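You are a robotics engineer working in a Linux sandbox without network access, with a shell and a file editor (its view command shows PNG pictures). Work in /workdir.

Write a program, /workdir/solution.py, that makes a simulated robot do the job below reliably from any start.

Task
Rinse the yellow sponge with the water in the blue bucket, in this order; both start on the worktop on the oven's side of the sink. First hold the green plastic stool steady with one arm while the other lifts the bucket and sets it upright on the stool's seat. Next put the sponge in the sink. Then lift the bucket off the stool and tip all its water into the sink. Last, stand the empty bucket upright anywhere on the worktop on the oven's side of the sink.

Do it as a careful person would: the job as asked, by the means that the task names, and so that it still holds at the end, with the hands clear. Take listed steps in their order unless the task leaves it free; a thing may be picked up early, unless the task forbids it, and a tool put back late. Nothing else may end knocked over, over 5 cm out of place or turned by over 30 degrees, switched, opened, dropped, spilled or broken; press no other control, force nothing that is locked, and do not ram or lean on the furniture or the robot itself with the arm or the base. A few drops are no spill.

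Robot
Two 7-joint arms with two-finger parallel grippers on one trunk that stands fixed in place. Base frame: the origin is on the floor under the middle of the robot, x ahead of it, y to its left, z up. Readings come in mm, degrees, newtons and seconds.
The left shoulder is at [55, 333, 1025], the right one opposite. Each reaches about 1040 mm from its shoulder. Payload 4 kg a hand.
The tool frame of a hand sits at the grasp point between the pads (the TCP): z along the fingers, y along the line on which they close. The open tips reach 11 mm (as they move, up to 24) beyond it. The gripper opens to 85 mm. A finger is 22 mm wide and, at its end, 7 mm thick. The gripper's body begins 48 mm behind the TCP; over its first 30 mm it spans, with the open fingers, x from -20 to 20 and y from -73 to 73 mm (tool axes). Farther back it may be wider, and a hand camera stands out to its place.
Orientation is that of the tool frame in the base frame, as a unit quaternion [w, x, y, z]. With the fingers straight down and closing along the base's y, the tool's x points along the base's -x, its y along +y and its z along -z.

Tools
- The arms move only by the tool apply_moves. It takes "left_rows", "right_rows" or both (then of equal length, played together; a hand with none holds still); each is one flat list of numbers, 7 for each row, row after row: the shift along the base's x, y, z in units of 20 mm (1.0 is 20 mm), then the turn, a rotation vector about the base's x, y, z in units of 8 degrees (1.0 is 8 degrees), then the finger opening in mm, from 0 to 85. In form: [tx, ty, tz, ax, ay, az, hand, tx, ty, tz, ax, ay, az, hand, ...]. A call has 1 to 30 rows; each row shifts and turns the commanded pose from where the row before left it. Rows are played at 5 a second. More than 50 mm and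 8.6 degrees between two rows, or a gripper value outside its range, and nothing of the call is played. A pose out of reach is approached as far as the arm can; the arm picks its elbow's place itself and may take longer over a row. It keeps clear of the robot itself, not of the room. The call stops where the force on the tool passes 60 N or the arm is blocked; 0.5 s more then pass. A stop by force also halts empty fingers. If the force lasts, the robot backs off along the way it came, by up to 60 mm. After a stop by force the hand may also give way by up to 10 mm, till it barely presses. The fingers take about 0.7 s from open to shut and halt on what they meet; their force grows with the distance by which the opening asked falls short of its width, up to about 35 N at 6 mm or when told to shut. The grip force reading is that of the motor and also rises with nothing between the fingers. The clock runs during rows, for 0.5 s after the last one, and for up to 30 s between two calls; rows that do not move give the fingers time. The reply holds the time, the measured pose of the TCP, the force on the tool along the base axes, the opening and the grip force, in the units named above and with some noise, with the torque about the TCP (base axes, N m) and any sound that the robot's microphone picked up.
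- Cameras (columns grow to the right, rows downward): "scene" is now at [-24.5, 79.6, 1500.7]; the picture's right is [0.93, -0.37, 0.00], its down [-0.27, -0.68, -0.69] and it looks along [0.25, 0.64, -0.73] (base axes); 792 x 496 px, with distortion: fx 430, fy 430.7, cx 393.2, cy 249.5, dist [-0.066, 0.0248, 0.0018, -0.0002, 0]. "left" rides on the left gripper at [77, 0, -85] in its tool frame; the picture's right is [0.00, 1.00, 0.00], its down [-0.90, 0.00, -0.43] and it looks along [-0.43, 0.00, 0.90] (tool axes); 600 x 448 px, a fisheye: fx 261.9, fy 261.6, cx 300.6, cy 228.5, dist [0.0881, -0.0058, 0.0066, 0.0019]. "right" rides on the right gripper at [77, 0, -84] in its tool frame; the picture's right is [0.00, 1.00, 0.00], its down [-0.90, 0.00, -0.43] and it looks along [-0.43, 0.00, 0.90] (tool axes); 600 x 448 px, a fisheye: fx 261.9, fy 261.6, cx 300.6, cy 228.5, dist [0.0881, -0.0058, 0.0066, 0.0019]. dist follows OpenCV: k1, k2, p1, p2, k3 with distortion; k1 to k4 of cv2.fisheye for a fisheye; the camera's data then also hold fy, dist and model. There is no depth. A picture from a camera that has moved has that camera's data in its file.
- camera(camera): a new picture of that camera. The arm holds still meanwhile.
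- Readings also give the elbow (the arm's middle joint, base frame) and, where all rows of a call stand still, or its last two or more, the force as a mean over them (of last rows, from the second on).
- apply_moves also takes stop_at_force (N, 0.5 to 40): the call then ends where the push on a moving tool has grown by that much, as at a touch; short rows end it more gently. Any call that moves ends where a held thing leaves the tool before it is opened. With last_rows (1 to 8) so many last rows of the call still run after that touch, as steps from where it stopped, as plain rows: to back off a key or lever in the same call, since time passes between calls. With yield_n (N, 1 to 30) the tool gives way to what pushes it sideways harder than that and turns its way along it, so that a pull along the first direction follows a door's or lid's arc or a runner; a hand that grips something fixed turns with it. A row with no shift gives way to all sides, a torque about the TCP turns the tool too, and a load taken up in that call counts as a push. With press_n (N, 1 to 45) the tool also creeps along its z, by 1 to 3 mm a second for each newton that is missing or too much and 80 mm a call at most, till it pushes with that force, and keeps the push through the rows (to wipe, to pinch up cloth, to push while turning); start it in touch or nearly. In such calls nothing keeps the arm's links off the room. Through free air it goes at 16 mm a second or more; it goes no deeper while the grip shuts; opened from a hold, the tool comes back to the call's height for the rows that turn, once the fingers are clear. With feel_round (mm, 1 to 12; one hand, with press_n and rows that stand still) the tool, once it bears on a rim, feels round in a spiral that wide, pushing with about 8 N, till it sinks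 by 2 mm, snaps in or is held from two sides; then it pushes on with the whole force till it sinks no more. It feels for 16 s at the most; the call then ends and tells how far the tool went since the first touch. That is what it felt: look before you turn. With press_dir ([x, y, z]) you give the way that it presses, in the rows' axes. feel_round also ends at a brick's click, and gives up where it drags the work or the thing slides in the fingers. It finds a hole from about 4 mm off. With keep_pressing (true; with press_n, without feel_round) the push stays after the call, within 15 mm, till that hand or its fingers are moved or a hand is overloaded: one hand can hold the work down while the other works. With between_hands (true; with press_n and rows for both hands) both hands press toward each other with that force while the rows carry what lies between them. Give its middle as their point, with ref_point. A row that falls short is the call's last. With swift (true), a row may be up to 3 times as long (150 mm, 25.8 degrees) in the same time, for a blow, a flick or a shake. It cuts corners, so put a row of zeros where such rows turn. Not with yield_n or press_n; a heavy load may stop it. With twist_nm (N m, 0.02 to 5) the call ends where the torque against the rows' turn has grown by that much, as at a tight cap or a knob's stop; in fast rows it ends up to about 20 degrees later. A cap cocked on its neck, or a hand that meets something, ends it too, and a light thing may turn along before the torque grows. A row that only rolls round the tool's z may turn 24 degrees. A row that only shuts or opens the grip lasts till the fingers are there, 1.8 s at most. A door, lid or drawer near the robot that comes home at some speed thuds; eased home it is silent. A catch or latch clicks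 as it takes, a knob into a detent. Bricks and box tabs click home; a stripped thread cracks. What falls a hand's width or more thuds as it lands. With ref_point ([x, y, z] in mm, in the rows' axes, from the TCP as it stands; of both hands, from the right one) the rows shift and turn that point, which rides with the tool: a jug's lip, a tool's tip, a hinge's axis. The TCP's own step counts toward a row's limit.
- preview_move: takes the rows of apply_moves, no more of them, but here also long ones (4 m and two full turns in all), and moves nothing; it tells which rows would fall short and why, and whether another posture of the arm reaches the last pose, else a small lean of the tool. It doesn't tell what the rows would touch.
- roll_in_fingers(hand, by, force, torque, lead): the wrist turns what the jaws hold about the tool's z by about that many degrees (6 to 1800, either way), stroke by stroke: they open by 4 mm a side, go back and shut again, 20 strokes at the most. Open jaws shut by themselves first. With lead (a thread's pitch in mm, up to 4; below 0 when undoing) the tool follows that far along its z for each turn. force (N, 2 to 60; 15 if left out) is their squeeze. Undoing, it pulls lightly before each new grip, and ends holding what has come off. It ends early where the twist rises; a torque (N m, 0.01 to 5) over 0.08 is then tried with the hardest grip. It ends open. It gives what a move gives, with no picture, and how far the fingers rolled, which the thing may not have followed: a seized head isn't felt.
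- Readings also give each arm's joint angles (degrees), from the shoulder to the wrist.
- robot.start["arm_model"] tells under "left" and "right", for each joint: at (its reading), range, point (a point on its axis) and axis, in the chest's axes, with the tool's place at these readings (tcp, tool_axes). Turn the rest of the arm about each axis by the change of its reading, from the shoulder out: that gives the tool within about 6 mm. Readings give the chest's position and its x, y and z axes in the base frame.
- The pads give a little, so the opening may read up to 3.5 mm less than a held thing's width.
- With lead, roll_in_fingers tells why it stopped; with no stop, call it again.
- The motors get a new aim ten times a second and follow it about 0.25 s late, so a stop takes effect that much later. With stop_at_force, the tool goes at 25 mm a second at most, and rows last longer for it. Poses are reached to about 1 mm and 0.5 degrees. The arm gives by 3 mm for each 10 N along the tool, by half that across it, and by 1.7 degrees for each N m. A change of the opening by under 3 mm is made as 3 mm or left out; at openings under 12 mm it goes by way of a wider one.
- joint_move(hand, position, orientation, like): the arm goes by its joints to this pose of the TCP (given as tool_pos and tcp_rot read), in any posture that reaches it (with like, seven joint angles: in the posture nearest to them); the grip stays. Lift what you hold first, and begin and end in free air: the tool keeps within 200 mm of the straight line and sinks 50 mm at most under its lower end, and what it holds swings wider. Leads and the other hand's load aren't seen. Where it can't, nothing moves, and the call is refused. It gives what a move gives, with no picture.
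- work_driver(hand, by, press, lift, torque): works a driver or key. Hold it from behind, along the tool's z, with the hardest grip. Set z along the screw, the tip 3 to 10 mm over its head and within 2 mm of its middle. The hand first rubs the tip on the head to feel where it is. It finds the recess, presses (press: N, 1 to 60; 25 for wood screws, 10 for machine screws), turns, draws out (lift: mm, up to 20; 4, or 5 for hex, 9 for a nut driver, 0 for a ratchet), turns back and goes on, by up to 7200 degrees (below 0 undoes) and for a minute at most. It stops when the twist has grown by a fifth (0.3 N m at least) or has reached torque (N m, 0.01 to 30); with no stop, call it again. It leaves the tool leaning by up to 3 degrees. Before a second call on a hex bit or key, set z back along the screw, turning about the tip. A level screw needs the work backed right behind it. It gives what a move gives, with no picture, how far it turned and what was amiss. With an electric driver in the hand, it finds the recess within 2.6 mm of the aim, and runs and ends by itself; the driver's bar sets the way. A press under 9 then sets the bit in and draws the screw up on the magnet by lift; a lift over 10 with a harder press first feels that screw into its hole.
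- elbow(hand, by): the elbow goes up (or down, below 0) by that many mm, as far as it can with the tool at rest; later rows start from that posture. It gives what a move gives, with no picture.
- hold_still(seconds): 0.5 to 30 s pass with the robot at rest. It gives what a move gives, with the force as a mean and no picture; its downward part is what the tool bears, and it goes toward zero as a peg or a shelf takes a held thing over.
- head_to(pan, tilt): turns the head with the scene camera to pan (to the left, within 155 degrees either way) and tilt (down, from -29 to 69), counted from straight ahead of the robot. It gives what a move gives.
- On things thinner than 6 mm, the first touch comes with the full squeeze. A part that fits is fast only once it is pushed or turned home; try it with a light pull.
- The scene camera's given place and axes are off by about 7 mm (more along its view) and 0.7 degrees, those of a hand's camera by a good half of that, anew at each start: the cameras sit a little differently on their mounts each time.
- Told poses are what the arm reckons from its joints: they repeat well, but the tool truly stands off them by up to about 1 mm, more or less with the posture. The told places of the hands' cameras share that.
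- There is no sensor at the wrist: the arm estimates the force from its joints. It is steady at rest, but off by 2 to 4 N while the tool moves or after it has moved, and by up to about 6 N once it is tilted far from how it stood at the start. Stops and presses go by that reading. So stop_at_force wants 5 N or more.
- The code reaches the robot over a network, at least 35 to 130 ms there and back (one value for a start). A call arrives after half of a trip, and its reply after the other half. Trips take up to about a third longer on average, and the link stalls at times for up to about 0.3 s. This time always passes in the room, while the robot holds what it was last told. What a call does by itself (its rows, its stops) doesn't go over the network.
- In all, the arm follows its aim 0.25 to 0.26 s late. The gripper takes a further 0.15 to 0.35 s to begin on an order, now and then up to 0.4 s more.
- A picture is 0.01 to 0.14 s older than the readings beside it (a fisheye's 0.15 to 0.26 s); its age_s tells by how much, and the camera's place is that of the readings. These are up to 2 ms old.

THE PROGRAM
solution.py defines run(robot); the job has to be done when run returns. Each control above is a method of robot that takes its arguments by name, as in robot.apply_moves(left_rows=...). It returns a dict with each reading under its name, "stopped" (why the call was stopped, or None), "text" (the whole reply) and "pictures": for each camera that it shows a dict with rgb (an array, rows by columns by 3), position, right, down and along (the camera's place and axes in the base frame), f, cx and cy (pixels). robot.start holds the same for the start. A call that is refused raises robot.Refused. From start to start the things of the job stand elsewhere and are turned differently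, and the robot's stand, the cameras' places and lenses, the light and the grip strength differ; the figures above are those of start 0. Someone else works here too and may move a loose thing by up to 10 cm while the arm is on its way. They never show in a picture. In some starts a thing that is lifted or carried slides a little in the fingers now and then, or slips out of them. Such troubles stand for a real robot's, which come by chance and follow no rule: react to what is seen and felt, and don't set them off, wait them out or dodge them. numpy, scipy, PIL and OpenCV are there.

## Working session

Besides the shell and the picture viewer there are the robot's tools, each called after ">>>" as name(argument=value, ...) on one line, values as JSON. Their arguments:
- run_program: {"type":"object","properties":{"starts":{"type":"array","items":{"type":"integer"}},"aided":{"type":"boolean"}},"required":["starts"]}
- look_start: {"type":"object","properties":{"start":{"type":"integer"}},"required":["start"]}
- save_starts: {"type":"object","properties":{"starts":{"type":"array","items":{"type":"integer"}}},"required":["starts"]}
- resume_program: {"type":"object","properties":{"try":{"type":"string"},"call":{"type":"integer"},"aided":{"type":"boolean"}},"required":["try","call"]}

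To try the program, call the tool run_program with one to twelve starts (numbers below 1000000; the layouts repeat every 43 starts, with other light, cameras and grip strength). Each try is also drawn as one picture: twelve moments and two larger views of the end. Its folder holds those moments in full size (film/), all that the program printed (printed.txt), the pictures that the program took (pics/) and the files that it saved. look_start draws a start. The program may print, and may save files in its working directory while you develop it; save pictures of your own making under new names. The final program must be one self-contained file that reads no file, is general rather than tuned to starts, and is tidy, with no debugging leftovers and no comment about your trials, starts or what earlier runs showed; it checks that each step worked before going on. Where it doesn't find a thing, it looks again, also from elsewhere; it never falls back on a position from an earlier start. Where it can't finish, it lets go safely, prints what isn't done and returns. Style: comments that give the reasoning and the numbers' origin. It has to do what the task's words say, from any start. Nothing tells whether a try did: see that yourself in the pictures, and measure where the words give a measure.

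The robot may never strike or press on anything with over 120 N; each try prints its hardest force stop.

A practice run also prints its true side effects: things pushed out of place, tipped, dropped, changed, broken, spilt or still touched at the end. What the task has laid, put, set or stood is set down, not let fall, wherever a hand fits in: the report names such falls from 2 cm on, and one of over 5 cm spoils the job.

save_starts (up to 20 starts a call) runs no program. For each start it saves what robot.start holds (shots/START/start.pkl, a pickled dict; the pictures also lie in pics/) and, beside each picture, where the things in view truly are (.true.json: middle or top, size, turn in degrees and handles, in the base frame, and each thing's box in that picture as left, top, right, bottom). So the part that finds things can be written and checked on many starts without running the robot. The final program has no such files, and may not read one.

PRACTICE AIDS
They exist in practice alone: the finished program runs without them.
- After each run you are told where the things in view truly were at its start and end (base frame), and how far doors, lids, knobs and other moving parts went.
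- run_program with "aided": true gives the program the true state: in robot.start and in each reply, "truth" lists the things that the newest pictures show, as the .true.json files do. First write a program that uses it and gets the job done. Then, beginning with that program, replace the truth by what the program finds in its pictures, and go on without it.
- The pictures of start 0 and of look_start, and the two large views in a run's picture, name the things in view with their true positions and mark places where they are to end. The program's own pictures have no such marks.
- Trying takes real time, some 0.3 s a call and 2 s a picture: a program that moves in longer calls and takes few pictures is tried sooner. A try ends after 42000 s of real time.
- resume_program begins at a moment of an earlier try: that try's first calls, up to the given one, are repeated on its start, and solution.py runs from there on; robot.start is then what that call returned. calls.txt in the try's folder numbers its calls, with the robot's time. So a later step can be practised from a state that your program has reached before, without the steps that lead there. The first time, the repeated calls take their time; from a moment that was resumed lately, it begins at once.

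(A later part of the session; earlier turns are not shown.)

```bash
cd /workdir; cat src/40_plans.py
```

```text
# ----------------------------------------------------------------------------
# Plans for the steps of the job.
# ----------------------------------------------------------------------------
def stack_poses(poses):
    """A list of (positions, axes), one for each stage, as two arrays with the stages on axis 1."""
    count = max(len(np.atleast_2d(p)) for p, _ in poses)
    return (np.stack([np.broadcast_to(p, (count, 3)) for p, _ in poses], 1),
            np.stack([np.broadcast_to(R, (count, 3, 3)) for _, R in poses], 1))


Chain = namedtuple("Chain", "score arm grip strokes joins")


def find_chains(scene, arm, grips, families, joins, good=28):
    """Ways to do a stroke of each family with one grip, best first.

    joins: the stage of each stroke at which it joins the carrying. The search ends early once
    a few chains score as good.
    """
    chains = []
    for grip in grips:
        for wrist_flip in (1, -1):
            found = [((), 0.0)]
            for k, family in enumerate(families):
                strokes = family(scene, arm, grip, wrist_flip)[:6]
                found = [(chain + (s,), way + (sweep(chain[-1].q[joins[k - 1]], s.q[joins[k]]) if k else 0))
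                         for chain, way in found for s in strokes]
                if not found:
                    break
            scored = [Chain(0.7 * min(s.score for s in chain) + 0.3 * np.mean([s.score for s in chain])
                            - 0.003 * way - grip.cost, arm, grip, chain, joins) for chain, way in found]
            chains += best_first(scored)[:3]
        if sum(chain.score > good for chain in chains) >= 4:
            break
    return best_first(chains)


def best_first(options):
    return sorted(options, key=lambda option: -option.score)


def nearest_arms(point):
    return sorted(ARMS.values(), key=lambda arm: length(arm.shoulder - point))


def carry_routes(scene, chain):
    """The routes from each stroke of the chain to the next, or None."""
    mover, routes = chain.grip.carrier(scene, chain.arm), []
    stops = [stroke.q[join] for stroke, join in zip(chain.strokes, chain.joins)]
    for start, goal in zip(stops, stops[1:]):
        routes.append(find_route(mover, start, goal))
        if routes[-1] is None:
            return None
    return routes


# --- Holding the stool -------------------------------------------------------
def leg_grips(scene, arm):
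    """Strokes that take a leg between the jaws, one finger through the side of the stool."""
    def shape(x):
        leg = np.minimum(x[:, 0] * 8, 7.9).astype(int)
        face, side = rot_z(scene.stool.yaw + leg // 2 * np.pi / 2), leg % 2 * 2 - 1
        height, pitch = between(x[:, 1], 265, 305), between(x[:, 2], 20, 62) * DEG
        half = leg_half_width(height)
        p = scene.stool.origin + apply(face, vec(half - 10, side * (half - 24), height))
        R = axes_from(apply(face, vec(-np.cos(pitch), 0, -np.sin(pitch))), either(x[:, 3:4]) * UP)
        return (*stack_poses([(p - 110 * R[..., 2], R), (p - 50 * R[..., 2], R), (p, R)]), 0.0)

    free, close = Mover(scene, arm, 85), Mover(scene, arm, 85, near={"stool": 20})
    return find_strokes(shape, 4, [free, close, close], samples=6000, rounds=4)


def seat_presses(scene, arm):
    """Strokes that put the shut fingertips on the seat's margin, clear of the bucket to come."""
    def shape(x):
        along = (x[:, 0] * 4 % 1 * 2 - 1) * (SEAT_HALF - 22)
        side = rot_z(scene.stool.yaw + np.floor(x[:, 0] * 4) * np.pi / 2)
        tip = scene.stool.origin + apply(side, vec(SEAT_HALF - 22, along, SEAT_Z + 5))
        heading, pitch = between(x[:, 1], -4, 4), between(x[:, 2], 20, 80) * DEG
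        z = vec(np.cos(heading) * np.cos(pitch), np.sin(heading) * np.cos(pitch), -np.sin(pitch))
        R = axes_from(z, UP) @ rot_z(between(x[:, 3], -4, 4))
        p = tip - 20 * z
        return (*stack_poses([(p + 30 * UP - 15 * z, R), (p, R)]), 0.05 * (SEAT_HALF - np.abs(along)))

    mover = Mover(scene, arm, 0, near={"stool": 15})
    return find_strokes(shape, 4, [mover, mover], samples=30000, rounds=8)


# --- The bucket --------------------------------------------------------------
CARRY_TILT = 30 * DEG
FAR_FOOT = np.array([2 - BASE_RADIUS, 0, 0])
FAR_LIP = np.array([-RIM_RADIUS, 0, BUCKET_HEIGHT])


class RimGrip:
    """A pinch on the bucket's wall, 30 mm under the rim.

    The bucket's frame has its origin in the middle of the base and x towards the pinch. Upright,
    a full bucket (13 N at 135 mm) would pry the jaws open. So it is rolled up on the far edge of
    its foot and carried tilted by CARRY_TILT, nearly as it hangs; the water runs only from 70
    degrees on. The hand may lean along the rim, and flip turns it by half a turn.
    """
    POINT = np.array([133.5, 0, 235.0])
    WALL = unit([-0.12, 0, -1])

    def __init__(self, lean, flip):
        self.cost = 6 * abs(lean)
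        self.axes = axes_from(self.WALL, np.array([0.0, flip, 0])) @ rot_y(lean)
        self.level = apply(rot_y(CARRY_TILT), UP) @ self.axes

    def tool(self, point, at, heading, tilt):
        """The tool pose that brings this point of the bucket to at."""
        B = rot_z(heading) @ rot_y(-tilt)
        return at + apply(B, self.POINT - point), B @ self.axes

    def load(self, spheres=BUCKET_SPHERES, sag=0.0):
        return np.c_[(spheres[:, :3] - self.POINT) @ rot_y(-sag) @ self.axes, spheres[:, 3]]

    def poses(self, base, heading):
        """Over the rim, pinching, half rolled, rolled, lifted."""
        foot = base + apply(rot_z(heading), FAR_FOOT)
        p, R = self.tool(FAR_FOOT, foot, heading, 0.0)
        return stack_poses([(p - 85 * apply(rot_z(heading), self.WALL), R), (p, R),
                            self.tool(FAR_FOOT, foot, heading, CARRY_TILT / 2),
                            self.tool(FAR_FOOT, foot, heading, CARRY_TILT),
                            self.tool(FAR_FOOT, foot + 45 * UP, heading, CARRY_TILT)])

    def movers(self, scene, arm):
        """Those that go with poses(); what the bucket stands on touches only its lower part."""
        bare = Mover(scene, arm, 60, without=["bucket"])
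        rolling = Mover(scene, arm, 15, self.load(BUCKET_TOP), without=["bucket"])
        return [bare, Mover(scene, arm, 60, self.load(BUCKET_TOP), without=["bucket"]), rolling, rolling,
                self.carrier(scene, arm)]

    def standing(self, p, R):
        """Where the bucket stands upright if the tool is at this pose; the heading points at the pinch."""
        B = R @ inverse(self.axes)
        return Place(*(p - B @ self.POINT)[:2], np.arctan2(B[1, 0], B[0, 0]))

    def carrier(self, scene, arm):
        return Mover(scene, arm, 15, self.load(), without=["bucket"], level=self.level)


# Leaning towards the camera's side brings the camera down beside the rim, so less of that.
RIM_GRIPS = [RimGrip(lean * DEG, flip) for lean in (0, -18, 18, 33, 45) for flip in (1, -1)]


def rim_cost(from_bail):
    """The bail's grip lies within 17 degrees, ribs at 60 and 120, its lugs at 90, the spout from 155."""
    return np.interp(np.abs(wrap(from_bail)) / DEG, [0, 20, 28, 48, 56, 68, 76, 104, 112, 124, 132, 150, 158, 180],
                     [60, 60, 0, 0, 8, 12, 60, 60, 12, 8, 0, 0, 15, 15])


def bucket_lifts(scene, arm, grip, wrist_flip):
    def shape(x):
        heading = x[:, 0] * 2 * np.pi
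        return (*grip.poses(scene.bucket.origin + scene.bucket_z * UP, heading), rim_cost(heading - scene.bucket.yaw))

    return find_strokes(shape, 1, grip.movers(scene, arm), wrist_flip)


def seat_landings(scene, arm, grip, wrist_flip):
    """The bucket goes on the middle of the seat, or up to 70 mm off it where the robot is in the way."""
    def shape(x):
        heading = x[:, 0] * 2 * np.pi
        shift = apply(rot_z(x[:, 1] * 2 * np.pi), vec(70 * x[:, 2] ** 2, 0, 0))
        foot = shift + apply(rot_z(heading - scene.stool.yaw), FAR_FOOT)
        cost = 0.25 * length(shift) + 0.3 * np.maximum(np.abs(foot).max(1) - (SEAT_HALF - 25), 0)
        return (*grip.poses(scene.stool.to_base(shift) + SEAT_Z * UP, heading), cost)

    return find_strokes(shape, 3, grip.movers(scene, arm), wrist_flip, rounds=4)


def worktop_landings(scene, arm, grip, wrist_flip):
    """On the bare stretch between the sink's flange and the things at the oven's end."""
    def shape(x):
        spot = vec(between(x[:, 1], -490, -400), between(x[:, 2], -150, 40), WORKTOP_Z)
        return (*grip.poses(scene.kitchen.to_base(spot), x[:, 0] * 2 * np.pi), 0.0)

    return find_strokes(shape, 3, grip.movers(scene, arm), wrist_flip)


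# The pour, stage by stage: the tool's tilt, the part of it that the weight of the water takes
# back by prying the jaws, and the TCP's height that keeps the bucket 25 mm off the worktop.
POUR_TILTS = np.array([30, 48, 64, 78, 92, 106]) * DEG
POUR_SAGS = np.array([0, 0, 8, 13, 11, 0]) * DEG
POUR_HEIGHTS = WORKTOP_Z + np.array([352, 360, 358, 350, 328, 310.0])
POUR_DRY = np.array([1, 0.5, 0, 0, 0, 0])     # how far a stage may hang back: no water runs yet
THROW = 35.0        # mm that the stream flies forward on its way down


def pours(scene, arm, grip, wrist_flip, onto=None):
    """Pours whose stream falls well inside the sink, and on the point onto if there is one.

    The lip stays over one point while the water runs; the bucket may swing round it to spare reach.
    """
    def shape(x):
        lip = scene.kitchen.to_base(vec(*((2 * x[:, 1:3] - 1) * (SINK_HALF - 45)).T, 0))[:, None]
        swing = between(x[:, 3:4], -80, 80) * DEG
        heading = x[:, :1] * 2 * np.pi + swing * np.linspace(-0.6, 0.4, len(POUR_TILTS))
        back = unit((arm.shoulder - lip) * [1, 1, 0]) * (200 * x[:, 4:5] * POUR_DRY)[..., None]
        p = grip.tool(FAR_LIP, lip + back, heading, POUR_TILTS - POUR_SAGS)[0]
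        p[..., 2] = POUR_HEIGHTS
        forward = -rot_z(heading[:, POUR_DRY == 0])[..., 0]
        ends = scene.kitchen.to_local(np.stack([lip - 25 * forward, lip + (THROW + 60) * forward]))
        inside = (SINK_HALF - np.abs(ends[..., :2])).min((0, 2, 3))
        cost = 0.1 * np.maximum(100 - inside, 0) + 2 * np.maximum(50 - inside, 0) + 3 * np.abs(swing[:, 0])
        if onto is not None:
            cost = cost + 0.2 * np.maximum(length((lip[:, 0] + THROW * forward[:, 1] - onto)[:, :2]) - 10, 0)
        return p, grip.tool(FAR_LIP, lip, heading, POUR_TILTS)[1], cost

    movers = [Mover(scene, arm, 15, np.concatenate([grip.load(), grip.load(sag=1.6 * sag)]) if sag else grip.load(),
                    without=["bucket"]) for sag in POUR_SAGS]
    return find_strokes(shape, 5, movers, wrist_flip, samples=3000, rounds=5)


def stream_point(grip, pour):
    """Where the water of this pour meets the sink's floor."""
    B = pour.R[-1] @ inverse(grip.axes)
    point = pour.p[-1] + B @ (FAR_LIP - grip.POINT) + THROW * unit(B[:, 2] * [1, 1, 0])
    return vec(point[0], point[1], SINK_FLOOR_Z)


def stool_chains(scene, arm):
    return find_chains(scene, arm, RIM_GRIPS, [bucket_lifts, seat_landings], [-1, -1])


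Hold = namedtuple("Hold", "score arm stroke pressing chain")


def stool_holds(scene):
    """Ways to hold the stool that leave the other arm a way to bring the bucket, best first.

    A grip on a leg holds it in all directions, so it counts for more than a press on the seat.
    """
    holds = []
    for carrier in nearest_arms(scene.bucket.origin + WORKTOP_Z * UP):
        holder = other_arm(carrier)
        alone = scene.with_arm(holder, None).with_arm(carrier, None)
        for chain in stool_chains(alone, carrier)[:6]:
            landing = chain.strokes[1]
            kept_free = replace(alone, bucket=chain.grip.standing(landing.p[1], landing.R[1]), bucket_z=SEAT_Z,
                                reserved=chain.grip.carrier(alone, carrier).swept(landing.q[1:]))
            for family, bonus in ((leg_grips, 25), (seat_presses, 0)):
                for stroke in family(kept_free, holder)[:2]:
                    if carry_routes(alone.with_arm(holder, stroke.q[-1]), chain):
                        score = min(stroke.score, 25) + bonus * min(stroke.room / 15, 1) + 0.5 * chain.score
                        holds.append(Hold(score, holder, stroke, family is seat_presses, chain))
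                if holds and best_first(holds)[0].score > 55:
                    return best_first(holds)
    return best_first(holds)


def either_arm(scene, point, search, enough=15):
    """The options of the arm nearer to the point, and of the other too if those are poor."""
    options = []
    for arm in nearest_arms(point):
        options = best_first(options + search(scene.with_arm(other_arm(arm), None), arm))
        if options and options[0].score > enough:
            break
    return options


def pour_chains(scene, onto=None):
    """Ways to lift the bucket, pour it and stand it on the worktop, best first."""
    families = [bucket_lifts, lambda *args: pours(*args, onto), worktop_landings]
    return either_arm(scene, (scene.bucket.origin + scene.kitchen.origin) / 2,
                      lambda alone, arm: find_chains(alone, arm, RIM_GRIPS, families, [-1, 0, -1], good=22))


# --- The sponge --------------------------------------------------------------
TOOL_DOWN = np.diag([-1.0, 1.0, -1.0])


class SpongeGrip:
    """A grip across the sponge's width, the hand leaning towards one of its ends.

    inset: how far from the middle, towards that end, the fingers take it. The lowest edge of
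    the fingertips, which reach 21 mm past the TCP and are 22 mm wide, stays 5 mm over the top.
    """
    OPENING = 80

    def __init__(self, lean, inset):
        self.cost = 6 * lean ** 2 + 0.15 * abs(inset)
        self.axes = TOOL_DOWN @ rot_y(lean)
        self.point = vec(inset, 0, 5 + 21 * np.cos(lean) + 11 * abs(np.sin(lean)))

    def tool(self, base, heading, tilt):
        """The tool pose for the sponge on base; a tilt stands it on the edge of one end."""
        S = rot_z(heading) @ rot_y(tilt)
        raised = base + SPONGE_SIZE[0] / 2 * np.abs(np.sin(tilt))[..., None] * UP
        return raised + apply(S, self.point), S @ self.axes

    def carrier(self, scene, arm):
        corners = np.array([[x, y, 15] for x in (-30, 0, 30) for y in (-14, 14)])
        return Mover(scene, arm, 50, with_radius((corners - self.point) @ self.axes, 20))


SPONGE_GRIPS = [SpongeGrip(lean * DEG, inset) for lean, inset in
                ((0, 0), (22, 0), (-22, 0), (38, 0), (22, 20), (-22, -20), (40, 20), (54, 10), (66, 20))]


def sponge_picks(scene, arm, grip, wrist_flip):
    """The light sponge turns into line between the jaws, so these may come a little askew."""
    def shape(x):
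        skew = 15 * DEG * (2 * x[:, 1] - 1) ** 3
        along = scene.sponge.yaw + (x[:, 0] < 0.5) * np.pi
        p, R = grip.tool(scene.sponge.origin + WORKTOP_Z * UP, along, 0 * along)
        R = rot_z(skew) @ R
        return (*stack_poses([(p + 60 * UP - 30 * R[..., 2], R), (p, R), (p + 70 * UP, R)]), 60 * np.abs(skew))

    free, close = Mover(scene, arm, grip.OPENING), Mover(scene, arm, grip.OPENING, near={"counter": 22})
    return [s for s in find_strokes(shape, 2, [free, close, free], wrist_flip, samples=900) if s.room > 12]


def sponge_landings(scene, arm, grip, wrist_flip, aim):
    """Strokes that lay the sponge on the sink's floor, close to aim."""
    def shape(x):
        base = scene.kitchen.to_base(vec(*((2 * x[:, :2] - 1) * (SINK_HALF - 65)).T, SINK_FLOOR_Z))
        tilt = 22 * DEG * (2 * x[:, 3] - 1) ** 3
        p, R = grip.tool(base, x[:, 2] * 2 * np.pi, tilt)
        rise = (WORKTOP_Z - SINK_FLOOR_Z + 45) * UP - 100 * x[:, 4:5] * R[..., 2] * [1, 1, 0]
        cost = 0.15 * np.maximum(length(base - aim) - 10, 0) + 30 * np.abs(tilt)
        return (*stack_poses([(p + rise, R), (p + rise / 2, R), (p, R)]), cost)

    free = grip.carrier(scene, arm)
    close = Mover(scene, arm, grip.OPENING, near={"counter": 12})
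    return find_strokes(shape, 5, [free, free, close], wrist_flip, samples=3000, rounds=4)


def sponge_chains(scene, aim):
    families = [sponge_picks, lambda *args: sponge_landings(*args, aim)]
    return either_arm(scene, (scene.sponge.origin + aim) / 2,
                      lambda alone, arm: find_chains(alone, arm, SPONGE_GRIPS, families, [-1, 0]))


Drag = namedtuple("Drag", "score arm stroke")


def sponge_drags(scene):
    """Ways to draw the sponge with the fingertips from the wall or from the edge of reach.

    They bear on its nearer half, so that it also swings into line with the pull.
    """
    def search(alone, arm):
        def shape(x):
            start = scene.sponge.to_base(vec(between(x[:, 0], -25, 25), 0, WORKTOP_Z + SPONGE_SIZE[2]))
            end = scene.kitchen.to_base(vec(between(x[:, 1], -600, -350), between(x[:, 2], -120, 150), start[0, 2]))
            heading, pitch = between(x[:, 3], -4, 4), between(x[:, 4], 20, 85) * DEG
            z = vec(np.cos(heading) * np.cos(pitch), np.sin(heading) * np.cos(pitch), -np.sin(pitch))
            R = axes_from(z, either(x[:, 5:6]) * UP)
            to_tcp = (11 * np.cos(pitch))[:, None] * UP - 24 * z
            gain = length(start - arm.shoulder) - length(end - arm.shoulder)
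            leading = np.sum((start - scene.sponge.origin) * unit(end - start), 1)
            cost = 0.2 * np.abs(length(end - start) - 130) + 0.1 * (130 - gain) - 0.3 * leading - 6 * pitch
            return (*stack_poses([(start + to_tcp + 45 * UP, R), (start + to_tcp, R),
                                  (end + to_tcp, R), (end + to_tcp + 60 * UP, R)]), cost)

        mover = Mover(alone, arm, 0, near={"counter": 22})
        return [Drag(s.score, arm, s) for s in find_strokes(shape, 6, [mover] * 4, samples=15000, rounds=5)]

    return either_arm(scene, scene.sponge.origin, search)


# --- Looking, and making way -------------------------------------------------
CAMERA_PLACE = np.array([77.0, 0, -85])     # in the tool frame


def viewpoints(scene, arm, target, distances, lowest, headings=(-np.pi, np.pi), ahead=None):
    """Postures in which the hand's camera has the target in the part of its picture free of fingers.

    That part lies about 14 degrees off the tool's z. lowest: the least elevation of the camera.
    ahead: the posture that is to follow.
    """
    def shape(x):
        heading, elevation = between(x[:, 0], *headings), between(x[:, 1], lowest, 88 * DEG)
        out = vec(np.cos(heading) * np.cos(elevation), np.sin(heading) * np.cos(elevation), np.sin(elevation))
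        R = axes_from(-out, UP) @ rot_z(x[:, 2] * 2 * np.pi) @ rot_y(between(x[:, 4], 0, 22) * DEG)
        p = target + out * between(x[:, 3:4], *distances) - apply(R, CAMERA_PLACE)
        return p[:, None], R[:, None], 8 * (np.pi / 2 - elevation)

    strokes = find_strokes(shape, 5, [Mover(scene, arm, 85)], samples=4000, rounds=1, plenty=60)
    now = scene.q[arm.name]
    detour = lambda q: sweep(q, now) + (0 if ahead is None else sweep(q, ahead))
    return [s.q[0] for s in sorted(strokes, key=lambda s: 0.006 * detour(s.q[0]) - s.score)]


def resting_postures(scene, arm):
    """Postures with plenty of room all round, those nearest to the present one first."""
    now, mover = scene.q[arm.name], Mover(scene, arm, scene.opening[arm.name])
    spread = RANDOM.uniform(0.1, 1.5, (4000, 1)) * [1, 0.6, 0.6, 0.6, 0.3, 0.6, 0.2]
    q = np.clip(now + RANDOM.normal(size=spread.shape) * spread, Q_LOW + 15 * DEG, Q_HIGH - 15 * DEG)
    score = np.minimum(mover.room(q), 70) - 0.008 * sweep(q, now)
    return list(q[unlike(q, score, 6)])
```

```bash
cd /workdir; cat src/60_sight.py; cat dev.py t8.py
```

```text
# ----------------------------------------------------------------------------
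# Seeing.
# ----------------------------------------------------------------------------
def colour_cast(rgb):
    """The colour of grey things in a picture. Walls, floor, worktop and arms are grey and fill most of it."""
    logs = np.log(rgb[::4, ::4].reshape(-1, 3) + 1.0)
    logs = logs[(logs.min(1) > np.log(50)) & (logs.max(1) < np.log(245))]
    tints = logs - logs.mean(1, keepdims=True)
    cast = np.median(tints, 0)
    for _ in range(3):
        gaps = length(tints - cast)
        cast = tints[gaps <= np.percentile(gaps, 40)].mean(0)
    return np.exp(cast)


class View:
    """A picture with its camera's geometry, its colours freed of the cast."""

    def __init__(self, picture, cast, robot_spheres):
        self.position = np.array(picture["position"], float)
        self.axes = np.array([picture["right"], picture["down"], picture["along"]], float)
        self.focal = np.array([picture["f"], picture["fy"]], float)
        self.centre = np.array([picture["cx"], picture["cy"]], float)
        self.size = np.array(picture["rgb"].shape[1::-1])
        # Both lenses as a table from the angle off the axis to the radius in the picture; the
        # head camera's tangential distortion, about a pixel, is left out.
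        k = picture["dist"]
        if picture["model"] == "fisheye":
            self.angles = t = np.linspace(0, 75 * DEG, 300)
            self.radii = t * (1 + k[0] * t ** 2 + k[1] * t ** 4 + k[2] * t ** 6 + k[3] * t ** 8)
        else:
            self.angles = np.linspace(0, 52 * DEG, 300)
            t = np.tan(self.angles)
            self.radii = t * (1 + k[0] * t ** 2 + k[1] * t ** 4 + k[4] * t ** 6)
        # The 6 added keeps the grain of dark pixels from passing for colour.
        smooth = cv2.GaussianBlur(np.float32(picture["rgb"] / cast), (0, 0), 0.8)
        red, green, blue = np.moveaxis(np.log(smooth + 6), -1, 0)
        self.light = (red + green + blue) / 3
        self.blueness, self.greenness = blue - (red + green) / 2, green - red
        self.usable = ~self._covered(robot_spheres)

    def _covered(self, spheres):
        """The pixels that show the robot itself, or the black corners of a fisheye."""
        rays = self.rays(np.moveaxis(np.mgrid[1:self.size[1]:4, 1:self.size[0]:4][::-1], 0, -1))
        to_centres = spheres[:, :3] - self.position
        ratio = (spheres[:, 3] + 6) / length(to_centres)
        apart = ratio < 0.9     # leaves out the spheres round the camera itself
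        covered = (rays @ unit(to_centres[apart]).T > np.sqrt(1 - ratio[apart] ** 2)).any(-1)
        covered |= rays @ self.axes[2] < np.cos(64 * DEG)
        return cv2.resize(np.uint8(covered), tuple(self.size), interpolation=cv2.INTER_NEAREST) > 0

    def project(self, points):
        """Pixels of points; those outside the lens's field land far off the picture."""
        c = (points - self.position) @ self.axes.T
        off_axis = np.arctan2(length(c[..., :2]), c[..., 2])
        radius = np.interp(off_axis, self.angles, self.radii, right=20)
        return unit(c[..., :2]) * radius[..., None] * self.focal + self.centre

    def rays(self, pixels):
        xy = (pixels - self.centre) / self.focal
        off_axis = np.interp(length(xy), self.radii, self.angles)[..., None]
        return np.concatenate([unit(xy) * np.sin(off_axis), np.cos(off_axis)], -1) @ self.axes

    def sample(self, image, points):
        """The image's values at points of the room; NaN where they are hidden or out of the picture."""
        pixels = self.project(points)
        where = [pixels[..., 1], pixels[..., 0]]
        shown = ndimage.map_coordinates(self.usable, where, order=0)
        return np.where(shown, ndimage.map_coordinates(image, where, order=1), np.nan)

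    def on_plane(self, pixels, z):
        rays = self.rays(pixels)
        return self.position + rays * ((z - self.position[2]) / np.minimum(rays[..., 2:], -1e-3))

    def blue(self):
        """The bucket reads 0.3 to 1.2 here, everything grey about 0."""
        return self.blueness - 0.28

    def leafy(self, least):
        """Green or yellow: the stool reads 0.2 to 0.5, the sponge 0.35 and more, the beige doors 0."""
        return 2.5 * self.greenness - self.blueness - 4 * np.maximum(self.blueness, 0) - least


# --- Fitting a shape to the outline of a patch of colour -------------------------
class Shape:
    """A convex thing as a stack of rounded rectangles: rows of (z, half length, half width, radius)."""

    def __init__(self, rows):
        self.z, self.half_x, self.half_y, self.radius = np.array(rows, np.float32).T

    def miss(self, origins, rays):
        """How far (mm, level) rays pass outside it; negative where they hit. All in its own frame."""
        origins, rays = np.float32(origins[..., None, :]), np.float32(rays[..., None, :])
        reach = (self.z - origins[..., 2]) / np.where(rays[..., 2] == 0, 1e-6, rays[..., 2])
        x = np.abs(origins[..., 0] + reach * rays[..., 0]) - self.half_x + self.radius
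        y = np.abs(origins[..., 1] + reach * rays[..., 1]) - self.half_y + self.radius
        gaps = np.hypot(np.maximum(x, 0), np.maximum(y, 0)) + np.minimum(np.maximum(x, y), 0) - self.radius
        return np.where(reach > 0, gaps, 1e3).min(-1)


def round_rows(heights, radii):
    return [(z, r, r, r) for z, r in zip(heights, radii)]


BUCKET_SHAPE = Shape(round_rows(np.linspace(3, 250, 13), np.linspace(100, 131, 13)) + round_rows((254, 264), (139, 138)))
STOOL_SHAPE = Shape([(z, leg_half_width(z), leg_half_width(z), 12) for z in np.linspace(0, 390, 11)]
                    + [(418, 143, 143, 18), (440, 142, 142, 18), (450, 134, 134, 18)])
SPONGE_SHAPE = Shape([(z, 45, 30, 8) for z in (3, 12, 21, 31)])


class Outline:
    """Rays through the edge of some patches in a picture, each with a second ray 2 pixels further out."""

    def __init__(self, view, patches, most=900):
        inside = np.uint8(patches)
        field = cv2.GaussianBlur(np.float32(inside), (0, 0), 2)
        rows, columns = np.nonzero(inside > cv2.erode(inside, cv2.getStructuringElement(cv2.MORPH_CROSS, (3, 3))))
        pixels = np.c_[columns, rows].astype(float)
        outward = -unit(np.stack([g[rows, columns] for g in np.gradient(field)[::-1]], -1))
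        # An edge against the picture's border or the black gripper is no edge of the thing.
        beyond = np.round(pixels + 4 * outward).astype(int)
        real = ((beyond >= 0) & (beyond < view.size)).all(1)
        real[real] = view.light[beyond[real, 1], beyond[real, 0]] > np.log(26)
        self.stride = int(real.sum()) // most + 1
        pixels, outward = pixels[real][::self.stride], outward[real][::self.stride]
        self.view, self.pixels = view, pixels + 0.5 * outward
        self.rays = view.rays(np.stack([self.pixels, self.pixels + 2 * outward]))

    def errors(self, shape, base, axes, every=1):
        """For stacks of poses: each edge point's miss in mm, and the mm by which that grows per pixel."""
        origins = apply(inverse(axes), self.view.position - base)[..., None, None, :]
        miss = shape.miss(origins, self.rays[:, ::every] @ axes[..., None, :, :])
        return miss[..., 0, :], (miss[..., 1, :] - miss[..., 0, :]) / 2


Fit = namedtuple("Fit", "x seen stray firmness")


def fit_outline(outline, shape, pose_of, guesses, steps, spread=25.0):
    """The numbers x for which the shape at pose_of(x) has the outline's edge as its own.

    Edges where something hides the thing lie inside it and drop out as outliers. steps: the
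    change of each number that moves the edge by about a millimetre. The fit tells how much edge
    it saw (mm), which share strayed outside, and how much edge fixes its worst-known direction.
    """
    if len(outline.pixels) < 20:
        return None
    every = len(outline.pixels) // 150 + 1
    scores = []
    for part in np.array_split(guesses, len(guesses) // 100 + 1):
        miss, slope = outline.errors(shape, *pose_of(part), every)
        scores.append((np.maximum(1 - (miss / spread) ** 2, 0) * (slope > 0) - 0.5 * (miss > spread)).sum(1))
    fits = []
    for x in guesses[np.argsort(-np.concatenate(scores))[:3]]:
        pixel = length(pose_of(x)[0] + shape.z[-1] * UP - outline.view.position) / outline.view.focal[0]
        for scale in np.geomspace(spread / pixel + 3, 2.5, 12):
            miss, slope = outline.errors(shape, *pose_of(x + np.r_[[0 * steps], np.diag(steps)]))
            size = np.maximum(slope[0], 0.3 * pixel)
            error, change = miss[0] / size, ((miss[1:] - miss[0]) / size).T
            weight = np.maximum(1 - (error / scale) ** 2, 0) ** 2 * (slope[0] > 0.15 * pixel)
            normal = change.T @ (weight[:, None] * change)
            x = x - steps * np.linalg.solve(normal + 0.02 * np.eye(len(x)), change.T @ (weight * error))
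        edge = pixel * outline.stride
        fits.append(Fit(x, weight.sum() * edge, float(np.mean((error > 4) & (miss[0] > 12))),
                        np.linalg.eigvalsh(normal)[0] * pixel ** 2 * edge))
    return max(fits, key=lambda fit: fit.seen * (1 - fit.stray))


def patches_where(view, colour, z, allowed, least_area):
    """The patches of a colour whose middle, taken to be at height z, lies in an allowed place.

    Gives their mask and the place of the largest, or None. least_area is in square mm.
    """
    mask = cv2.morphologyEx(np.uint8(colour > 0), cv2.MORPH_OPEN, np.ones((3, 3), np.uint8))
    _, labels, stats, middles = cv2.connectedComponentsWithStats(mask)
    points = view.on_plane(middles, z)
    areas = stats[:, cv2.CC_STAT_AREA] * (length(points - view.position) / view.focal[0]) ** 2
    good = allowed(points) & (areas > least_area / 5) & (stats[:, cv2.CC_STAT_AREA] > 25)
    good[0] = False
    if not good.any() or areas[good].max() < least_area:
        return None
    return ndimage.binary_fill_holes(good[labels]), points[np.argmax(areas * good)]


def find_standing(view, shape, colour, z, allowed, size, turns):
    """Fit an upright shape of about this half size, based at height z. turns: the headings to try."""
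    found = patches_where(view, colour, z + 0.8 * shape.z[-1], allowed, 0.15 * size ** 2)
    if found is None:
        return None
    mask, middle = found
    around = np.linspace(-1.4 * size, 1.4 * size, 13)
    guesses = lattice(middle[0] + around, middle[1] + around, *([turns] if len(turns) else []))

    def pose_of(x):
        return vec(x[..., 0], x[..., 1], z), rot_z(x[..., 2] if len(turns) else 0 * x[..., 0])

    steps = np.array([1, 1, 1 / size])[:guesses.shape[1]]
    return fit_outline(Outline(view, mask), shape, pose_of, guesses, steps, spread=0.25 * size)


def within(place, low, high):
    """A test for points in a rectangle of a Place's frame."""
    return lambda points: np.all((place.to_local(points)[:, :2] > low) & (place.to_local(points)[:, :2] < high), 1)


def find_bucket(view, z, allowed):
    return find_standing(view, BUCKET_SHAPE, view.blue(), z, allowed, RIM_RADIUS, ())


def find_stool(view, allowed):
    return find_standing(view, STOOL_SHAPE, view.leafy(0.11), 0, allowed, SEAT_HALF, np.arange(0, 90, 15) * DEG)


def find_sponge(view, z, allowed):
    return find_standing(view, SPONGE_SHAPE, view.leafy(0.22), z, allowed, 40, np.arange(0, 180, 20) * DEG)


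# --- The kitchen -----------------------------------------------------------------
def edge_points(start, end, inward):
    """Pairs of points, every 20 mm along an edge in the kitchen's frame: on its lighter and its darker side."""
    points = np.linspace(start, end, int(length(np.subtract(end, start)) / 20) + 1)
    return np.stack([points, np.broadcast_to(inward, points.shape)], 1)


# The light worktop against the steel flange of the sink, the wall, and the doors under its front edge.
KITCHEN_EDGES = np.concatenate([
    edge_points((-240, -215, 911), (240, -215, 911), (0, -1, 0)),
    edge_points((-265, -190, 911), (-265, 250, 911), (-1, 0, 0)),
    edge_points((265, -190, 911), (265, 250, 911), (1, 0, 0)),
    edge_points((-660, 303, 910), (-280, 303, 910), (0, -1, 0)),
    edge_points((-940, -303, 880), (700, -303, 880), (0, 0, 1))[::2]])


def edge_contrast(views, edges, reach):
    """How much lighter the lighter side of each edge is, clipped so that no one edge rules."""
    sides = np.stack([edges[..., 0, :] + reach * edges[..., 1, :], edges[..., 0, :] - reach * edges[..., 1, :]])
    steps = np.array([-np.diff(view.sample(view.light, sides), axis=0)[0] for view in views])
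    return np.nansum(np.tanh(steps / 0.25), 0) / np.maximum(np.isfinite(steps).sum(0), 1)


def refine_kitchen(views, kitchen):
    """The kitchen's place where its edges are sharpest, and the contrast there."""
    def contrast(x, reach):
        place = Place(x[0], x[1], x[2] / 500)
        edges = np.stack([place.to_base(KITCHEN_EDGES[:, 0]), KITCHEN_EDGES[:, 1] @ place.axes.T], 1)
        return edge_contrast(views, edges, reach * np.array([0.5, 1])[:, None, None]).mean()

    x = np.r_[kitchen.origin[:2], kitchen.yaw * 500]
    for reach in (24, 8):
        best = minimize(lambda x: -contrast(x, reach), x, method="Nelder-Mead",
                        options={"initial_simplex": x + np.r_[np.zeros((1, 3)), np.eye(3) * reach], "xatol": 0.5, "fatol": 1})
        x = best.x
    return Place(x[0], x[1], x[2] / 500), -best.fun


def find_kitchen(views):
    """Slide the kitchen's edges over a floor plan of the pictures at worktop height, at every heading."""
    cell, half = 10, 190
    plan = vec(*np.meshgrid(*[np.arange(-half, half + 1) * cell] * 2), WORKTOP_Z)
    layers = np.array([view.sample(cv2.GaussianBlur(view.light, (0, 0), 1.2), plan) for view in views])
    slopes = np.array([np.gradient(layer)[::-1] for layer in layers])
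    slopes = np.nansum(np.tanh(slopes / 0.08), 0) / np.maximum(np.isfinite(slopes).sum(0), 1)
    slopes = np.float32([cv2.GaussianBlur(slope, (0, 0), 1.2) for slope in slopes])
    # The robot stands before the worktop, with the sink within its reach.
    robot = lattice(np.arange(-1100, 700, 15), np.arange(-1050, -440, 15))
    candidates = []
    for yaw in np.arange(0, 360, 3) * DEG:
        axes = rot_z(yaw)[:2, :2]
        origins = -robot @ axes.T
        lighter = KITCHEN_EDGES[::2, 1, :2] + [0, 1] * KITCHEN_EDGES[::2, 1, 2:]
        lowered = (WORKTOP_Z - KITCHEN_EDGES[::2, 0, 2:]) * [0, -0.6]       # seen past the edge, from above
        cells = np.round((origins[:, None] + (KITCHEN_EDGES[::2, 0, :2] + lowered) @ axes.T) / cell).astype(int)
        columns, rows = np.moveaxis(np.clip(cells + half, 0, 2 * half), -1, 0)
        score = (slopes[:, rows, columns] * (lighter @ axes.T).T[:, None]).sum((0, 2))
        candidates.append((score.max(), Place(*origins[score.argmax()], yaw)))
    best = sorted(candidates, key=lambda c: -c[0])[:4]
    return max((refine_kitchen(views, place) for _, place in best), key=lambda found: found[1])
import glob,pickle,time,json
for f in sorted(glob.glob('/workdir/src/*.py')): exec(compile(open(f).read(),f,'exec'))
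from geo import truth
np.set_printoptions(precision=0,suppress=True,linewidth=170)
def true_places(s):
    T=truth(s); s%=43
    if 'sink bowl inside' in T: k=T['sink bowl inside']; K=Place(*k['top'][:2],k['yaw']*DEG)
    else: K={7:Place(772,793,0),28:Place(893,-372,-np.pi/2)}[s]
    st=T['plastic stool']; b=T['bucket']
    return K,Place(*st['centre'][:2],st['yaw']*DEG),Place(*b['centre'][:2],(b['yaw']-90)*DEG)
FAM={s:'B' for s in (1,5,8,13,15,21,27,31,37)}|{s:'C' for s in (2,4,28,30,41)}|{29:'E'}|{s:'D' for s in (9,10,16,18,20,23,24,35,38,42)}
fam=lambda s:FAM.get(s%43,'A')
def true_sponge(s):
    t=truth(s).get('sponge')
    if not t: return None
    c=np.array(t['corners'])[:,:2]; e=[c[1]-c[0],c[2]-c[1]]; e=max(e,key=lambda v:v@v)
    return Place(*t['centre'][:2],np.arctan2(e[1],e[0]))
def start_of(s): return pickle.load(open(f'/workdir/shots/{s}/start.pkl','rb'))
def true_scene(s):
    sc=Scene({},{}); sc.kitchen,sc.stool,sc.bucket=true_places(s); sc.sponge=true_sponge(s); d=start_of(s)
    for h in ARMS: sc.q[h]=np.radians(d[h+'_joint angles']); sc.opening[h]=85
    return sc
def why(m,q):
    c,r=m.spheres(q); p,R=m.arm.pose(q)
    out={'joint':(round(float(joint_room(q)*m.MM_PER_RADIAN)),int(np.minimum(q-Q_LOW,Q_HIGH-q).argmin())+1),'reach':(round(3*(735-float(length(p-HAND*R[:,2]-m.arm.shoulder)))),0)}
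    for n,s in m.solids.items():
        g=s.distance(c)-r
        if n in m.near: g[HAND_PART]+=m.near[n]; g[FINGER_PART]=np.inf
        out[n]=(round(float(g.min())),int(g.argmin()))
    return 'room %d '%m.room(q)+' '.join('%s:%d@%d'%(k,*v) for k,v in sorted(out.items(),key=lambda kv:kv[1][0])[:3])
from dev import *
import sys
for s in range(int(sys.argv[1]),45,2):
    d=start_of(s); sc=true_scene(s); K=sc.kitchen; t=time.time()
    V={n:View(p,colour_cast(p['rgb']),sc.robot_spheres()) for n,p in d['pictures'].items()}
    k,c=find_kitchen([V['scene']]); o='%d %s K err %s %.1f c %.2f %.1fs'%(s,fam(s),K.to_local(k.origin)[:2],wrap(k.yaw-K.yaw)/DEG,c,time.time()-t)
    k,c=refine_kitchen([V['left'],V['right']],K); o+=' hands %s %.1f c %.2f'%(K.to_local(k.origin)[:2],wrap(k.yaw-K.yaw)/DEG,c)
    print(o,flush=True)
```

```bash
cd /workdir; cat aided.py e6.py t2.py; cat geo.py; ls runs; ls shots/3 shots/3/pics
```

```text
class Job:
    def __init__(self, robot):
        self.body = Body(robot)
        self.scene = self.body.scene
        self.truth = {}
        self.see(None)

    def see(self, camera):
        if camera: self.body.call("camera", camera=camera)
        for t in self.body.readings.get("truth") or []: self.truth[t["name"]] = t
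        T = self.truth; sc = self.scene
        if "sink bowl inside" in T: sc.kitchen = Place(*T["sink bowl inside"]["top"][:2], T["sink bowl inside"]["yaw"] * DEG)
        if "plastic stool" in T: sc.stool = Place(*T["plastic stool"]["centre"][:2], T["plastic stool"]["yaw"] * DEG)
        if "bucket" in T: sc.bucket = Place(*T["bucket"]["centre"][:2], (T["bucket"]["yaw"] - 90) * DEG)
        if "sponge" in T:
            c = np.array(T["sponge"]["corners"])[:, :2]; e = max([c[1] - c[0], c[2] - c[1]], key=lambda v: v @ v)
            sc.sponge = Place(*T["sponge"]["centre"][:2], np.arctan2(e[1], e[0]))

    def log(self, tag, arm=None):
        r = self.body.readings; T = {t["name"]: t for t in r.get("truth") or []}
        s = "%6.1f %s" % (r["clock"], tag)
        if arm: s += " F %s T %s w %.1f q %s" % (r[arm.name + "_ft_force"], r[arm.name + "_torque"], r[arm.name + "_width"], (self.scene.q[arm.name] / DEG).round().astype(int).tolist())
        if "bucket" in T: s += " | b %s yaw %s tilt %s" % (T["bucket"]["centre"], T["bucket"]["yaw"], T["bucket"]["tilt"])
        if "plastic stool" in T: s += " st %s %s" % (T["plastic stool"]["centre"][:2], T["plastic stool"]["yaw"])
        if "sponge" in T: s += " sp %s" % T["sponge"]["centre"]
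        print(s, r.get("stopped") or "", *[l for l in r["text"].split("\n") if "reach" in l or "sound" in l or "hear" in l])

    def inhand(self, arm, grip):
        T = {t["name"]: t for t in self.body.readings.get("truth") or []}
        if "bucket" not in T: return "?"
        p, R = self.body.pose(arm); b = T["bucket"]
        def res(x):
            B = R @ (rot_y(x[0] * DEG) @ turn(0, x[1] * DEG) @ rot_z(x[3] * DEG) @ grip.axes).T
            c = p + B @ (np.array([0, 0, 132.5]) - grip.POINT - x[2] * UP)
            return np.r_[c - b["centre"], 2 * (np.arccos(B[2, 2]) / DEG - b["tilt"]), 0.3 * x[3]]
        r = least_squares(res, np.zeros(4))
        return "sag %.0f twist %.0f slide %.0f yaw %.0f (res %.0f) w %.1f Fz %.1f" % (-r.x[0], r.x[1], r.x[2], r.x[3], length(r.fun), self.body.width(arm), self.body.readings[arm.name + "_ft_force"][2])

    def look(self, arm, target, distances, lowest, ahead=None):
        for q in viewpoints(self.scene, arm, target, distances, lowest, ahead=ahead)[:3]:
            if self.body.travel_empty(arm, q):
                self.see(arm.name); return
        print('no view')

    def make_way(self, arm, reserved):
        scene = replace(self.scene, reserved=reserved)
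        if Mover(scene, arm, 85).room(scene.q[arm.name]) > 45: return
        for q in resting_postures(scene, arm):
            if self.body.travel_empty(arm, q): return

    def lift(self, chain):
        body, arm, s = self.body, chain.arm, chain.strokes[0]
        assert body.travel_empty(arm, s.q[0])
        body.grip(arm, 60); self.see(arm.name); self.log("over rim", arm)
        print(body.glide(arm, s.p[1:2], s.R[1:2], stop_at_force=body.GUARD))
        body.grip(arm, 0); self.see(arm.name); self.log("pinched", arm)
        print(body.glide(arm, s.p[2:], s.R[2:]), (s.q[-1] / DEG).round())
        body.force(arm); self.see(arm.name); self.log("lifted", arm)

    def land(self, chain, z):
        body, arm, s = self.body, chain.arm, chain.strokes[-1]
        assert body.travel(chain.grip.carrier(self.scene, arm), s.q[-1])
        body.force(arm); self.see(arm.name); self.log("above", arm)
        for k in (3, 2, 1):
            ok = body.glide(arm, s.p[k:k + 1], s.R[k:k + 1], pace=0.6); body.force(arm); self.log("down %d %s" % (k, ok), arm)
        body.grip(arm, 60); self.log("open", arm)
        print(body.glide(arm, s.p[:1], s.R[:1]), chain.grip.standing(s.p[1], s.R[1]).origin, (s.q[0] / DEG).round())
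        self.scene.bucket_z = z
        self.see(arm.name); self.log("left it", arm); body.grip(arm, 85)

    def run(self):
        body, scene = self.body, self.scene
        pan = body.readings["head pan, tilt"][0]
        for d in (-45, 45, 0):
            body.call("head_to", pan=pan + d, tilt=52); self.see("scene")
        hold = stool_holds(scene)[0]; arm, s = hold.arm, hold.stroke; carrier = other_arm(arm)
        print("hold", arm.name, hold.pressing, s.room, hold.chain.score)
        self.look(carrier, scene.bucket.origin + 1175 * UP, (230, 380), 55 * DEG, hold.chain.strokes[0].q[0])
        self.make_way(carrier, Mover(scene, arm, 85).swept(s.q))
        self.look(arm, scene.stool.origin + SEAT_Z * UP, (330, 520), 35 * DEG, s.q[0])
        if hold.pressing: body.grip(arm, 0)
        assert body.travel_empty(arm, s.q[0])
        self.see(arm.name); self.log("before stool", arm)
        if hold.pressing:
            print(body.glide(arm, s.p[1:] + 3 * UP, s.R[1:], stop_at_force=8)); self.log("at stool", arm)
            body.rows(arm, np.zeros((12, 6)), press_n=12, press_dir=[0, 0, -1], keep_pressing=True)
        else:
            print(body.glide(arm, s.p[1:], s.R[1:], stop_at_force=body.GUARD)); self.see(arm.name); self.log("at stool", arm)
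            body.grip(arm, 0)
        self.see(arm.name); self.log("holding", arm)
        chain = next(c for c in [hold.chain] + stool_chains(scene, carrier) if carry_routes(scene, c))
        body.face(scene.stool.origin + 600 * UP); self.see("scene")
        self.lift(chain); self.land(chain, SEAT_Z); self.log("holder", arm); self.see("scene")
        if not hold.pressing: body.grip(arm, 85)
        print(body.glide(arm, s.p[:1], s.R[:1])); self.log("let go", arm); body.grip(arm, 85)

        pour = pour_chains(scene)[0]; aim = stream_point(pour.grip, pour.strokes[1])
        body.face(scene.kitchen.to_base([-400, 100, WORKTOP_Z])); self.see("scene")
        if scene.sponge is None: self.look(carrier, scene.kitchen.to_base([-480, 100, WORKTOP_Z]), (350, 550), 30 * DEG)
        for _ in range(3):
            chains = sponge_chains(scene, aim)
            if chains and chains[0].score > 5: break
            drag = sponge_drags(scene)[0]; arm, s = drag.arm, drag.stroke
            self.make_way(other_arm(arm), Mover(scene, arm, 85).swept(s.q))
            self.look(arm, scene.sponge.origin + 930 * UP, (200, 350), 30 * DEG, s.q[0])
            body.grip(arm, 0); assert body.travel_empty(arm, s.q[0]); self.see(arm.name); self.log("over sponge", arm)
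            print(body.glide(arm, s.p[1:2] - 5 * UP, s.R[1:2], pace=0.4)); body.force(arm); self.log("pressing", arm)
            print(body.glide(arm, s.p[2:3] - 5 * UP, s.R[2:3], pace=0.5)); self.log("dragged %s" % (s.p[2] - s.p[1]), arm)
            print(body.glide(arm, s.p[3:], s.R[3:])); body.grip(arm, 85); self.see(arm.name); self.log("after drag", arm)
        chain = chains[0]; arm = chain.arm; pick, landing = chain.strokes
        print("sponge", arm.name, chain.score, SPONGE_GRIPS.index(chain.grip))
        self.make_way(other_arm(arm), Mover(scene, arm, 85).swept(np.r_[pick.q, landing.q]))
        self.look(arm, scene.sponge.origin + 930 * UP, (200, 350), 30 * DEG, pick.q[0])
        assert body.travel_empty(arm, pick.q[0]); body.grip(arm, chain.grip.OPENING); self.see(arm.name); self.log("over sponge", arm)
        print(body.glide(arm, pick.p[1:2], pick.R[1:2], stop_at_force=body.GUARD))
        body.grip(arm, 45); self.log("gripped", arm); print(body.readings[arm.name + "_grasp_force"])
        print(body.glide(arm, pick.p[2:], pick.R[2:])); self.see(arm.name); self.log("lifted", arm)
        assert body.travel(chain.grip.carrier(scene, arm), landing.q[0]); self.see(arm.name); self.log("over sink", arm)
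        print(body.glide(arm, landing.p[1:], landing.R[1:], stop_at_force=8)); self.log("in sink", arm)
        body.grip(arm, chain.grip.OPENING)
        print(body.glide(arm, landing.p[1::-1], landing.R[1::-1])); self.see(arm.name); self.log("out", arm); body.grip(arm, 85)

        for chain in pour_chains(scene, scene.sponge.origin):
            arm = chain.arm; routes = carry_routes(scene.with_arm(other_arm(arm), None), chain)
            if routes: break
        print("pour", arm.name, chain.score, [s.room for s in chain.strokes], chain.grip.cost / 6 / DEG)
        mover = chain.grip.carrier(scene, arm)
        self.make_way(other_arm(arm), mover.swept(np.concatenate([s.q for s in chain.strokes] + routes)))
        self.look(arm, scene.bucket.origin + 715 * UP, (230, 380), 55 * DEG, chain.strokes[0].q[0])
        self.lift(chain); s = chain.strokes[1]
        body.face(scene.kitchen.origin + 950 * UP)
        assert body.travel(chain.grip.carrier(scene, arm), s.q[0]); body.force(arm); self.log("at sink", arm)
        for k in range(1, len(s.q)):
            ok = body.follow(arm, s.q[k - 1:k + 1]); self.log("tilt %d %s" % (POUR_TILTS[k] / DEG, ok), arm)
            body.force(arm, 2); self.see(arm.name); self.log("   later", arm)
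            if k in (3, 4): self.see("scene")
        print(body.follow(arm, s.q[::-1])); body.force(arm); self.log("back", arm)
        self.land(chain, WORKTOP_Z); self.see("scene")


def run(robot):
    Job(robot).run()
def run(robot):
    global rim_cost
    J=Job(robot); body,scene=J.body,J.scene
    pan = body.readings["head pan, tilt"][0]
    for d in (-45, 0):
        body.call("head_to", pan=pan + d, tilt=52); J.see("scene")
    arm=ARMS['left']
    rim_cost=lambda a: 0*a
    trials=[(180,0),(165,33),(140,45),(120,18),(107,0),(180,45),(140,0),(120,45)]
    cur=None
    for rel,lean in trials:
        best=None
        for flip in (1,-1):
            g=RimGrip(lean*DEG,flip)
            rim_cost=lambda a: 3*np.abs(np.abs(wrap(a))/DEG-rel)
            for wf in (1,-1):
                for s in bucket_lifts(scene,arm,g,wf)[:1]:
                    if best is None or s.score>best[0].score: best=(s,g)
        if best is None or best[0].score<0: print(rel,lean,'no'); continue
        s,g=best
        body.travel_empty(arm,s.q[0]); body.grip(arm,60); body.glide(arm,s.p[1:2],s.R[1:2]); body.grip(arm,0); J.see('left')
        print(rel,lean,'true rel %.0f'%(wrap(g.standing(s.p[1],s.R[1]).yaw-scene.bucket.yaw)/DEG),'pinched',J.inhand(arm,g))
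        body.glide(arm,s.p[2:],s.R[2:]); body.force(arm); print('    lifted',J.inhand(arm,g))
        body.glide(arm,s.p[[4,4]]+[[30,0,0],[0,0,0]],s.R[[4,4]],pace=2); body.force(arm,6); J.see('left'); print('    later ',J.inhand(arm,g))
        body.glide(arm,s.p[3:0:-1],s.R[3:0:-1],pace=.7); body.force(arm); print('    down  ',J.inhand(arm,g))
        body.grip(arm,60); body.glide(arm,s.p[:1],s.R[:1]); J.see('left'); J.log('free')
from dev import *
import sys
for s in map(int,sys.argv[1:]):
    sc=true_scene(s); t=time.time()
    H=stool_holds(sc)
    if not H: print(s,fam(s),'NO HOLD %.0fs'%(time.time()-t)); continue
    h=H[0]; c=h.chain; a,b=c.strokes; g=c.grip
    P=g.standing(b.p[1],b.R[1]); P=Place(*P.origin[:2],sc.bucket.yaw+P.yaw-g.standing(a.p[1],a.R[1]).yaw)
    print(s,fam(s),h.arm.name,'press' if h.pressing else 'leg','%d room %d | lean %d rooms %d %d sc %d %d off %d %.0fs'%(h.score,h.stroke.room,g.cost/6/DEG,a.room,b.room,a.score,b.score,P.gap(sc.stool),time.time()-t),end=' | '); t=time.time()
    sc.bucket,sc.bucket_z=P,SEAT_Z; aim=sc.kitchen.origin
    for c in pour_chains(sc)[:4]:
        r=carry_routes(sc.with_arm(other_arm(c.arm),None),c)
        if r: aim=stream_point(c.grip,c.strokes[1]); print(c.arm.name,'%d lean %d'%(c.score,c.grip.cost/6/DEG),[round(k.room) for k in c.strokes],[round(k.score) for k in c.strokes],'%.0fs'%(time.time()-t),sc.kitchen.to_local(aim)[:2],end=' | '); break
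    else: print('NO POUR',end=' | ')
    if sc.sponge:
        t=time.time(); C=sponge_chains(sc,aim)
        if C: c=C[0]; print(c.arm.name,'sponge %d grip %d'%(c.score,SPONGE_GRIPS.index(c.grip)),[round(k.room) for k in c.strokes],'miss %d'%length((c.strokes[1].p[-1]-aim)[:2]),end=' ')
        if not C or C[0].score<5:
            D=sponge_drags(sc); print('DRAG',D and (D[0].arm.name,round(D[0].stroke.room),round(D[0].score),sc.kitchen.to_local(D[0].stroke.p[2])[:2]),end=' ')
        print('%.0fs'%(time.time()-t),end='')
    print(flush=True)
import json, pickle, glob, numpy as np, cv2
class Cam:
    def __init__(s,p):
        s.p=np.array(p['position'],float); s.R=np.array([p['right'],p['down'],p['along']],float)
        s.K=np.array([[p['f'],0,p['cx']],[0,p['fy'],p['cy']],[0,0,1.]]); s.d=np.array(p['dist'],float); s.fish=p['model']=='fisheye'
        s.rgb=p.get('rgb')
    @staticmethod
    def load(png):
        p=json.load(open(png[:-4]+'.json')); p['rgb']=cv2.imread(png)[:,:,::-1].copy(); return Cam(p)
    def proj(s,P):
        c=(np.atleast_2d(P)-s.p)@s.R.T
        r=np.hypot(c[:,0],c[:,1])+1e-9
        if s.fish:
            t=np.arctan2(r,c[:,2]); k=s.d; td=t*(1+k[0]*t**2+k[1]*t**4+k[2]*t**6+k[3]*t**8)
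            xy=c[:,:2]*(td/r)[:,None]
        else:
            x,y=c[:,0]/c[:,2],c[:,1]/c[:,2]; r2=x*x+y*y; k1,k2,p1,p2,k3=s.d
            g=1+k1*r2+k2*r2**2+k3*r2**3
            xy=np.stack([x*g+2*p1*x*y+p2*(r2+2*x*x),y*g+p1*(r2+2*y*y)+2*p2*x*y],1)
        return xy*[s.K[0,0],s.K[1,1]]+s.K[:2,2]
    def rays(s,uv):
        uv=np.atleast_2d(np.array(uv,float))
        if s.fish:
            xy=(uv-s.K[:2,2])/[s.K[0,0],s.K[1,1]]; td=np.hypot(*xy.T)+1e-9; t=td.copy(); k=s.d
            for _ in range(10):
                t-=(t*(1+k[0]*t**2+k[1]*t**4+k[2]*t**6+k[3]*t**8)-td)/(1+3*k[0]*t**2+5*k[1]*t**4+7*k[2]*t**6+9*k[3]*t**8)
            c=np.c_[xy*(np.sin(t)/td)[:,None],np.cos(t)]
        else:
            xy=cv2.undistortPoints(uv.reshape(-1,1,2),s.K,s.d).reshape(-1,2); c=np.c_[xy,np.ones(len(xy))]; c/=np.linalg.norm(c,axis=1)[:,None]
        return c@s.R
    def onz(s,uv,z):
        d=s.rays(uv); return s.p+d*((z-s.p[2])/d[:,2])[:,None]
def triang(obs):
    A=np.zeros((3,3));b=np.zeros(3)
    for c,uv in obs:
        d=c.rays(uv)[0]; M=np.eye(3)-np.outer(d,d); A+=M;b+=M@c.p
    return np.linalg.solve(A,b)
def truth(s):
    T={}
    for f in glob.glob(f'/workdir/shots/{s%43}/pics/*.true.json'):
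        for t in json.load(open(f))['things']: T[t['name']]=t
    return T
005_start1
006_start12
007_start12
008_start32
009_start32
009_start40
010_start36
011_start36
012_start3
013_start26
013_start6
shots/3:
pics
start.pkl

shots/3/pics:
000_left.json
000_left.png
000_left.true.json
000_right.json
000_right.png
000_right.true.json
000_scene.json
000_scene.png
000_scene.true.json
```

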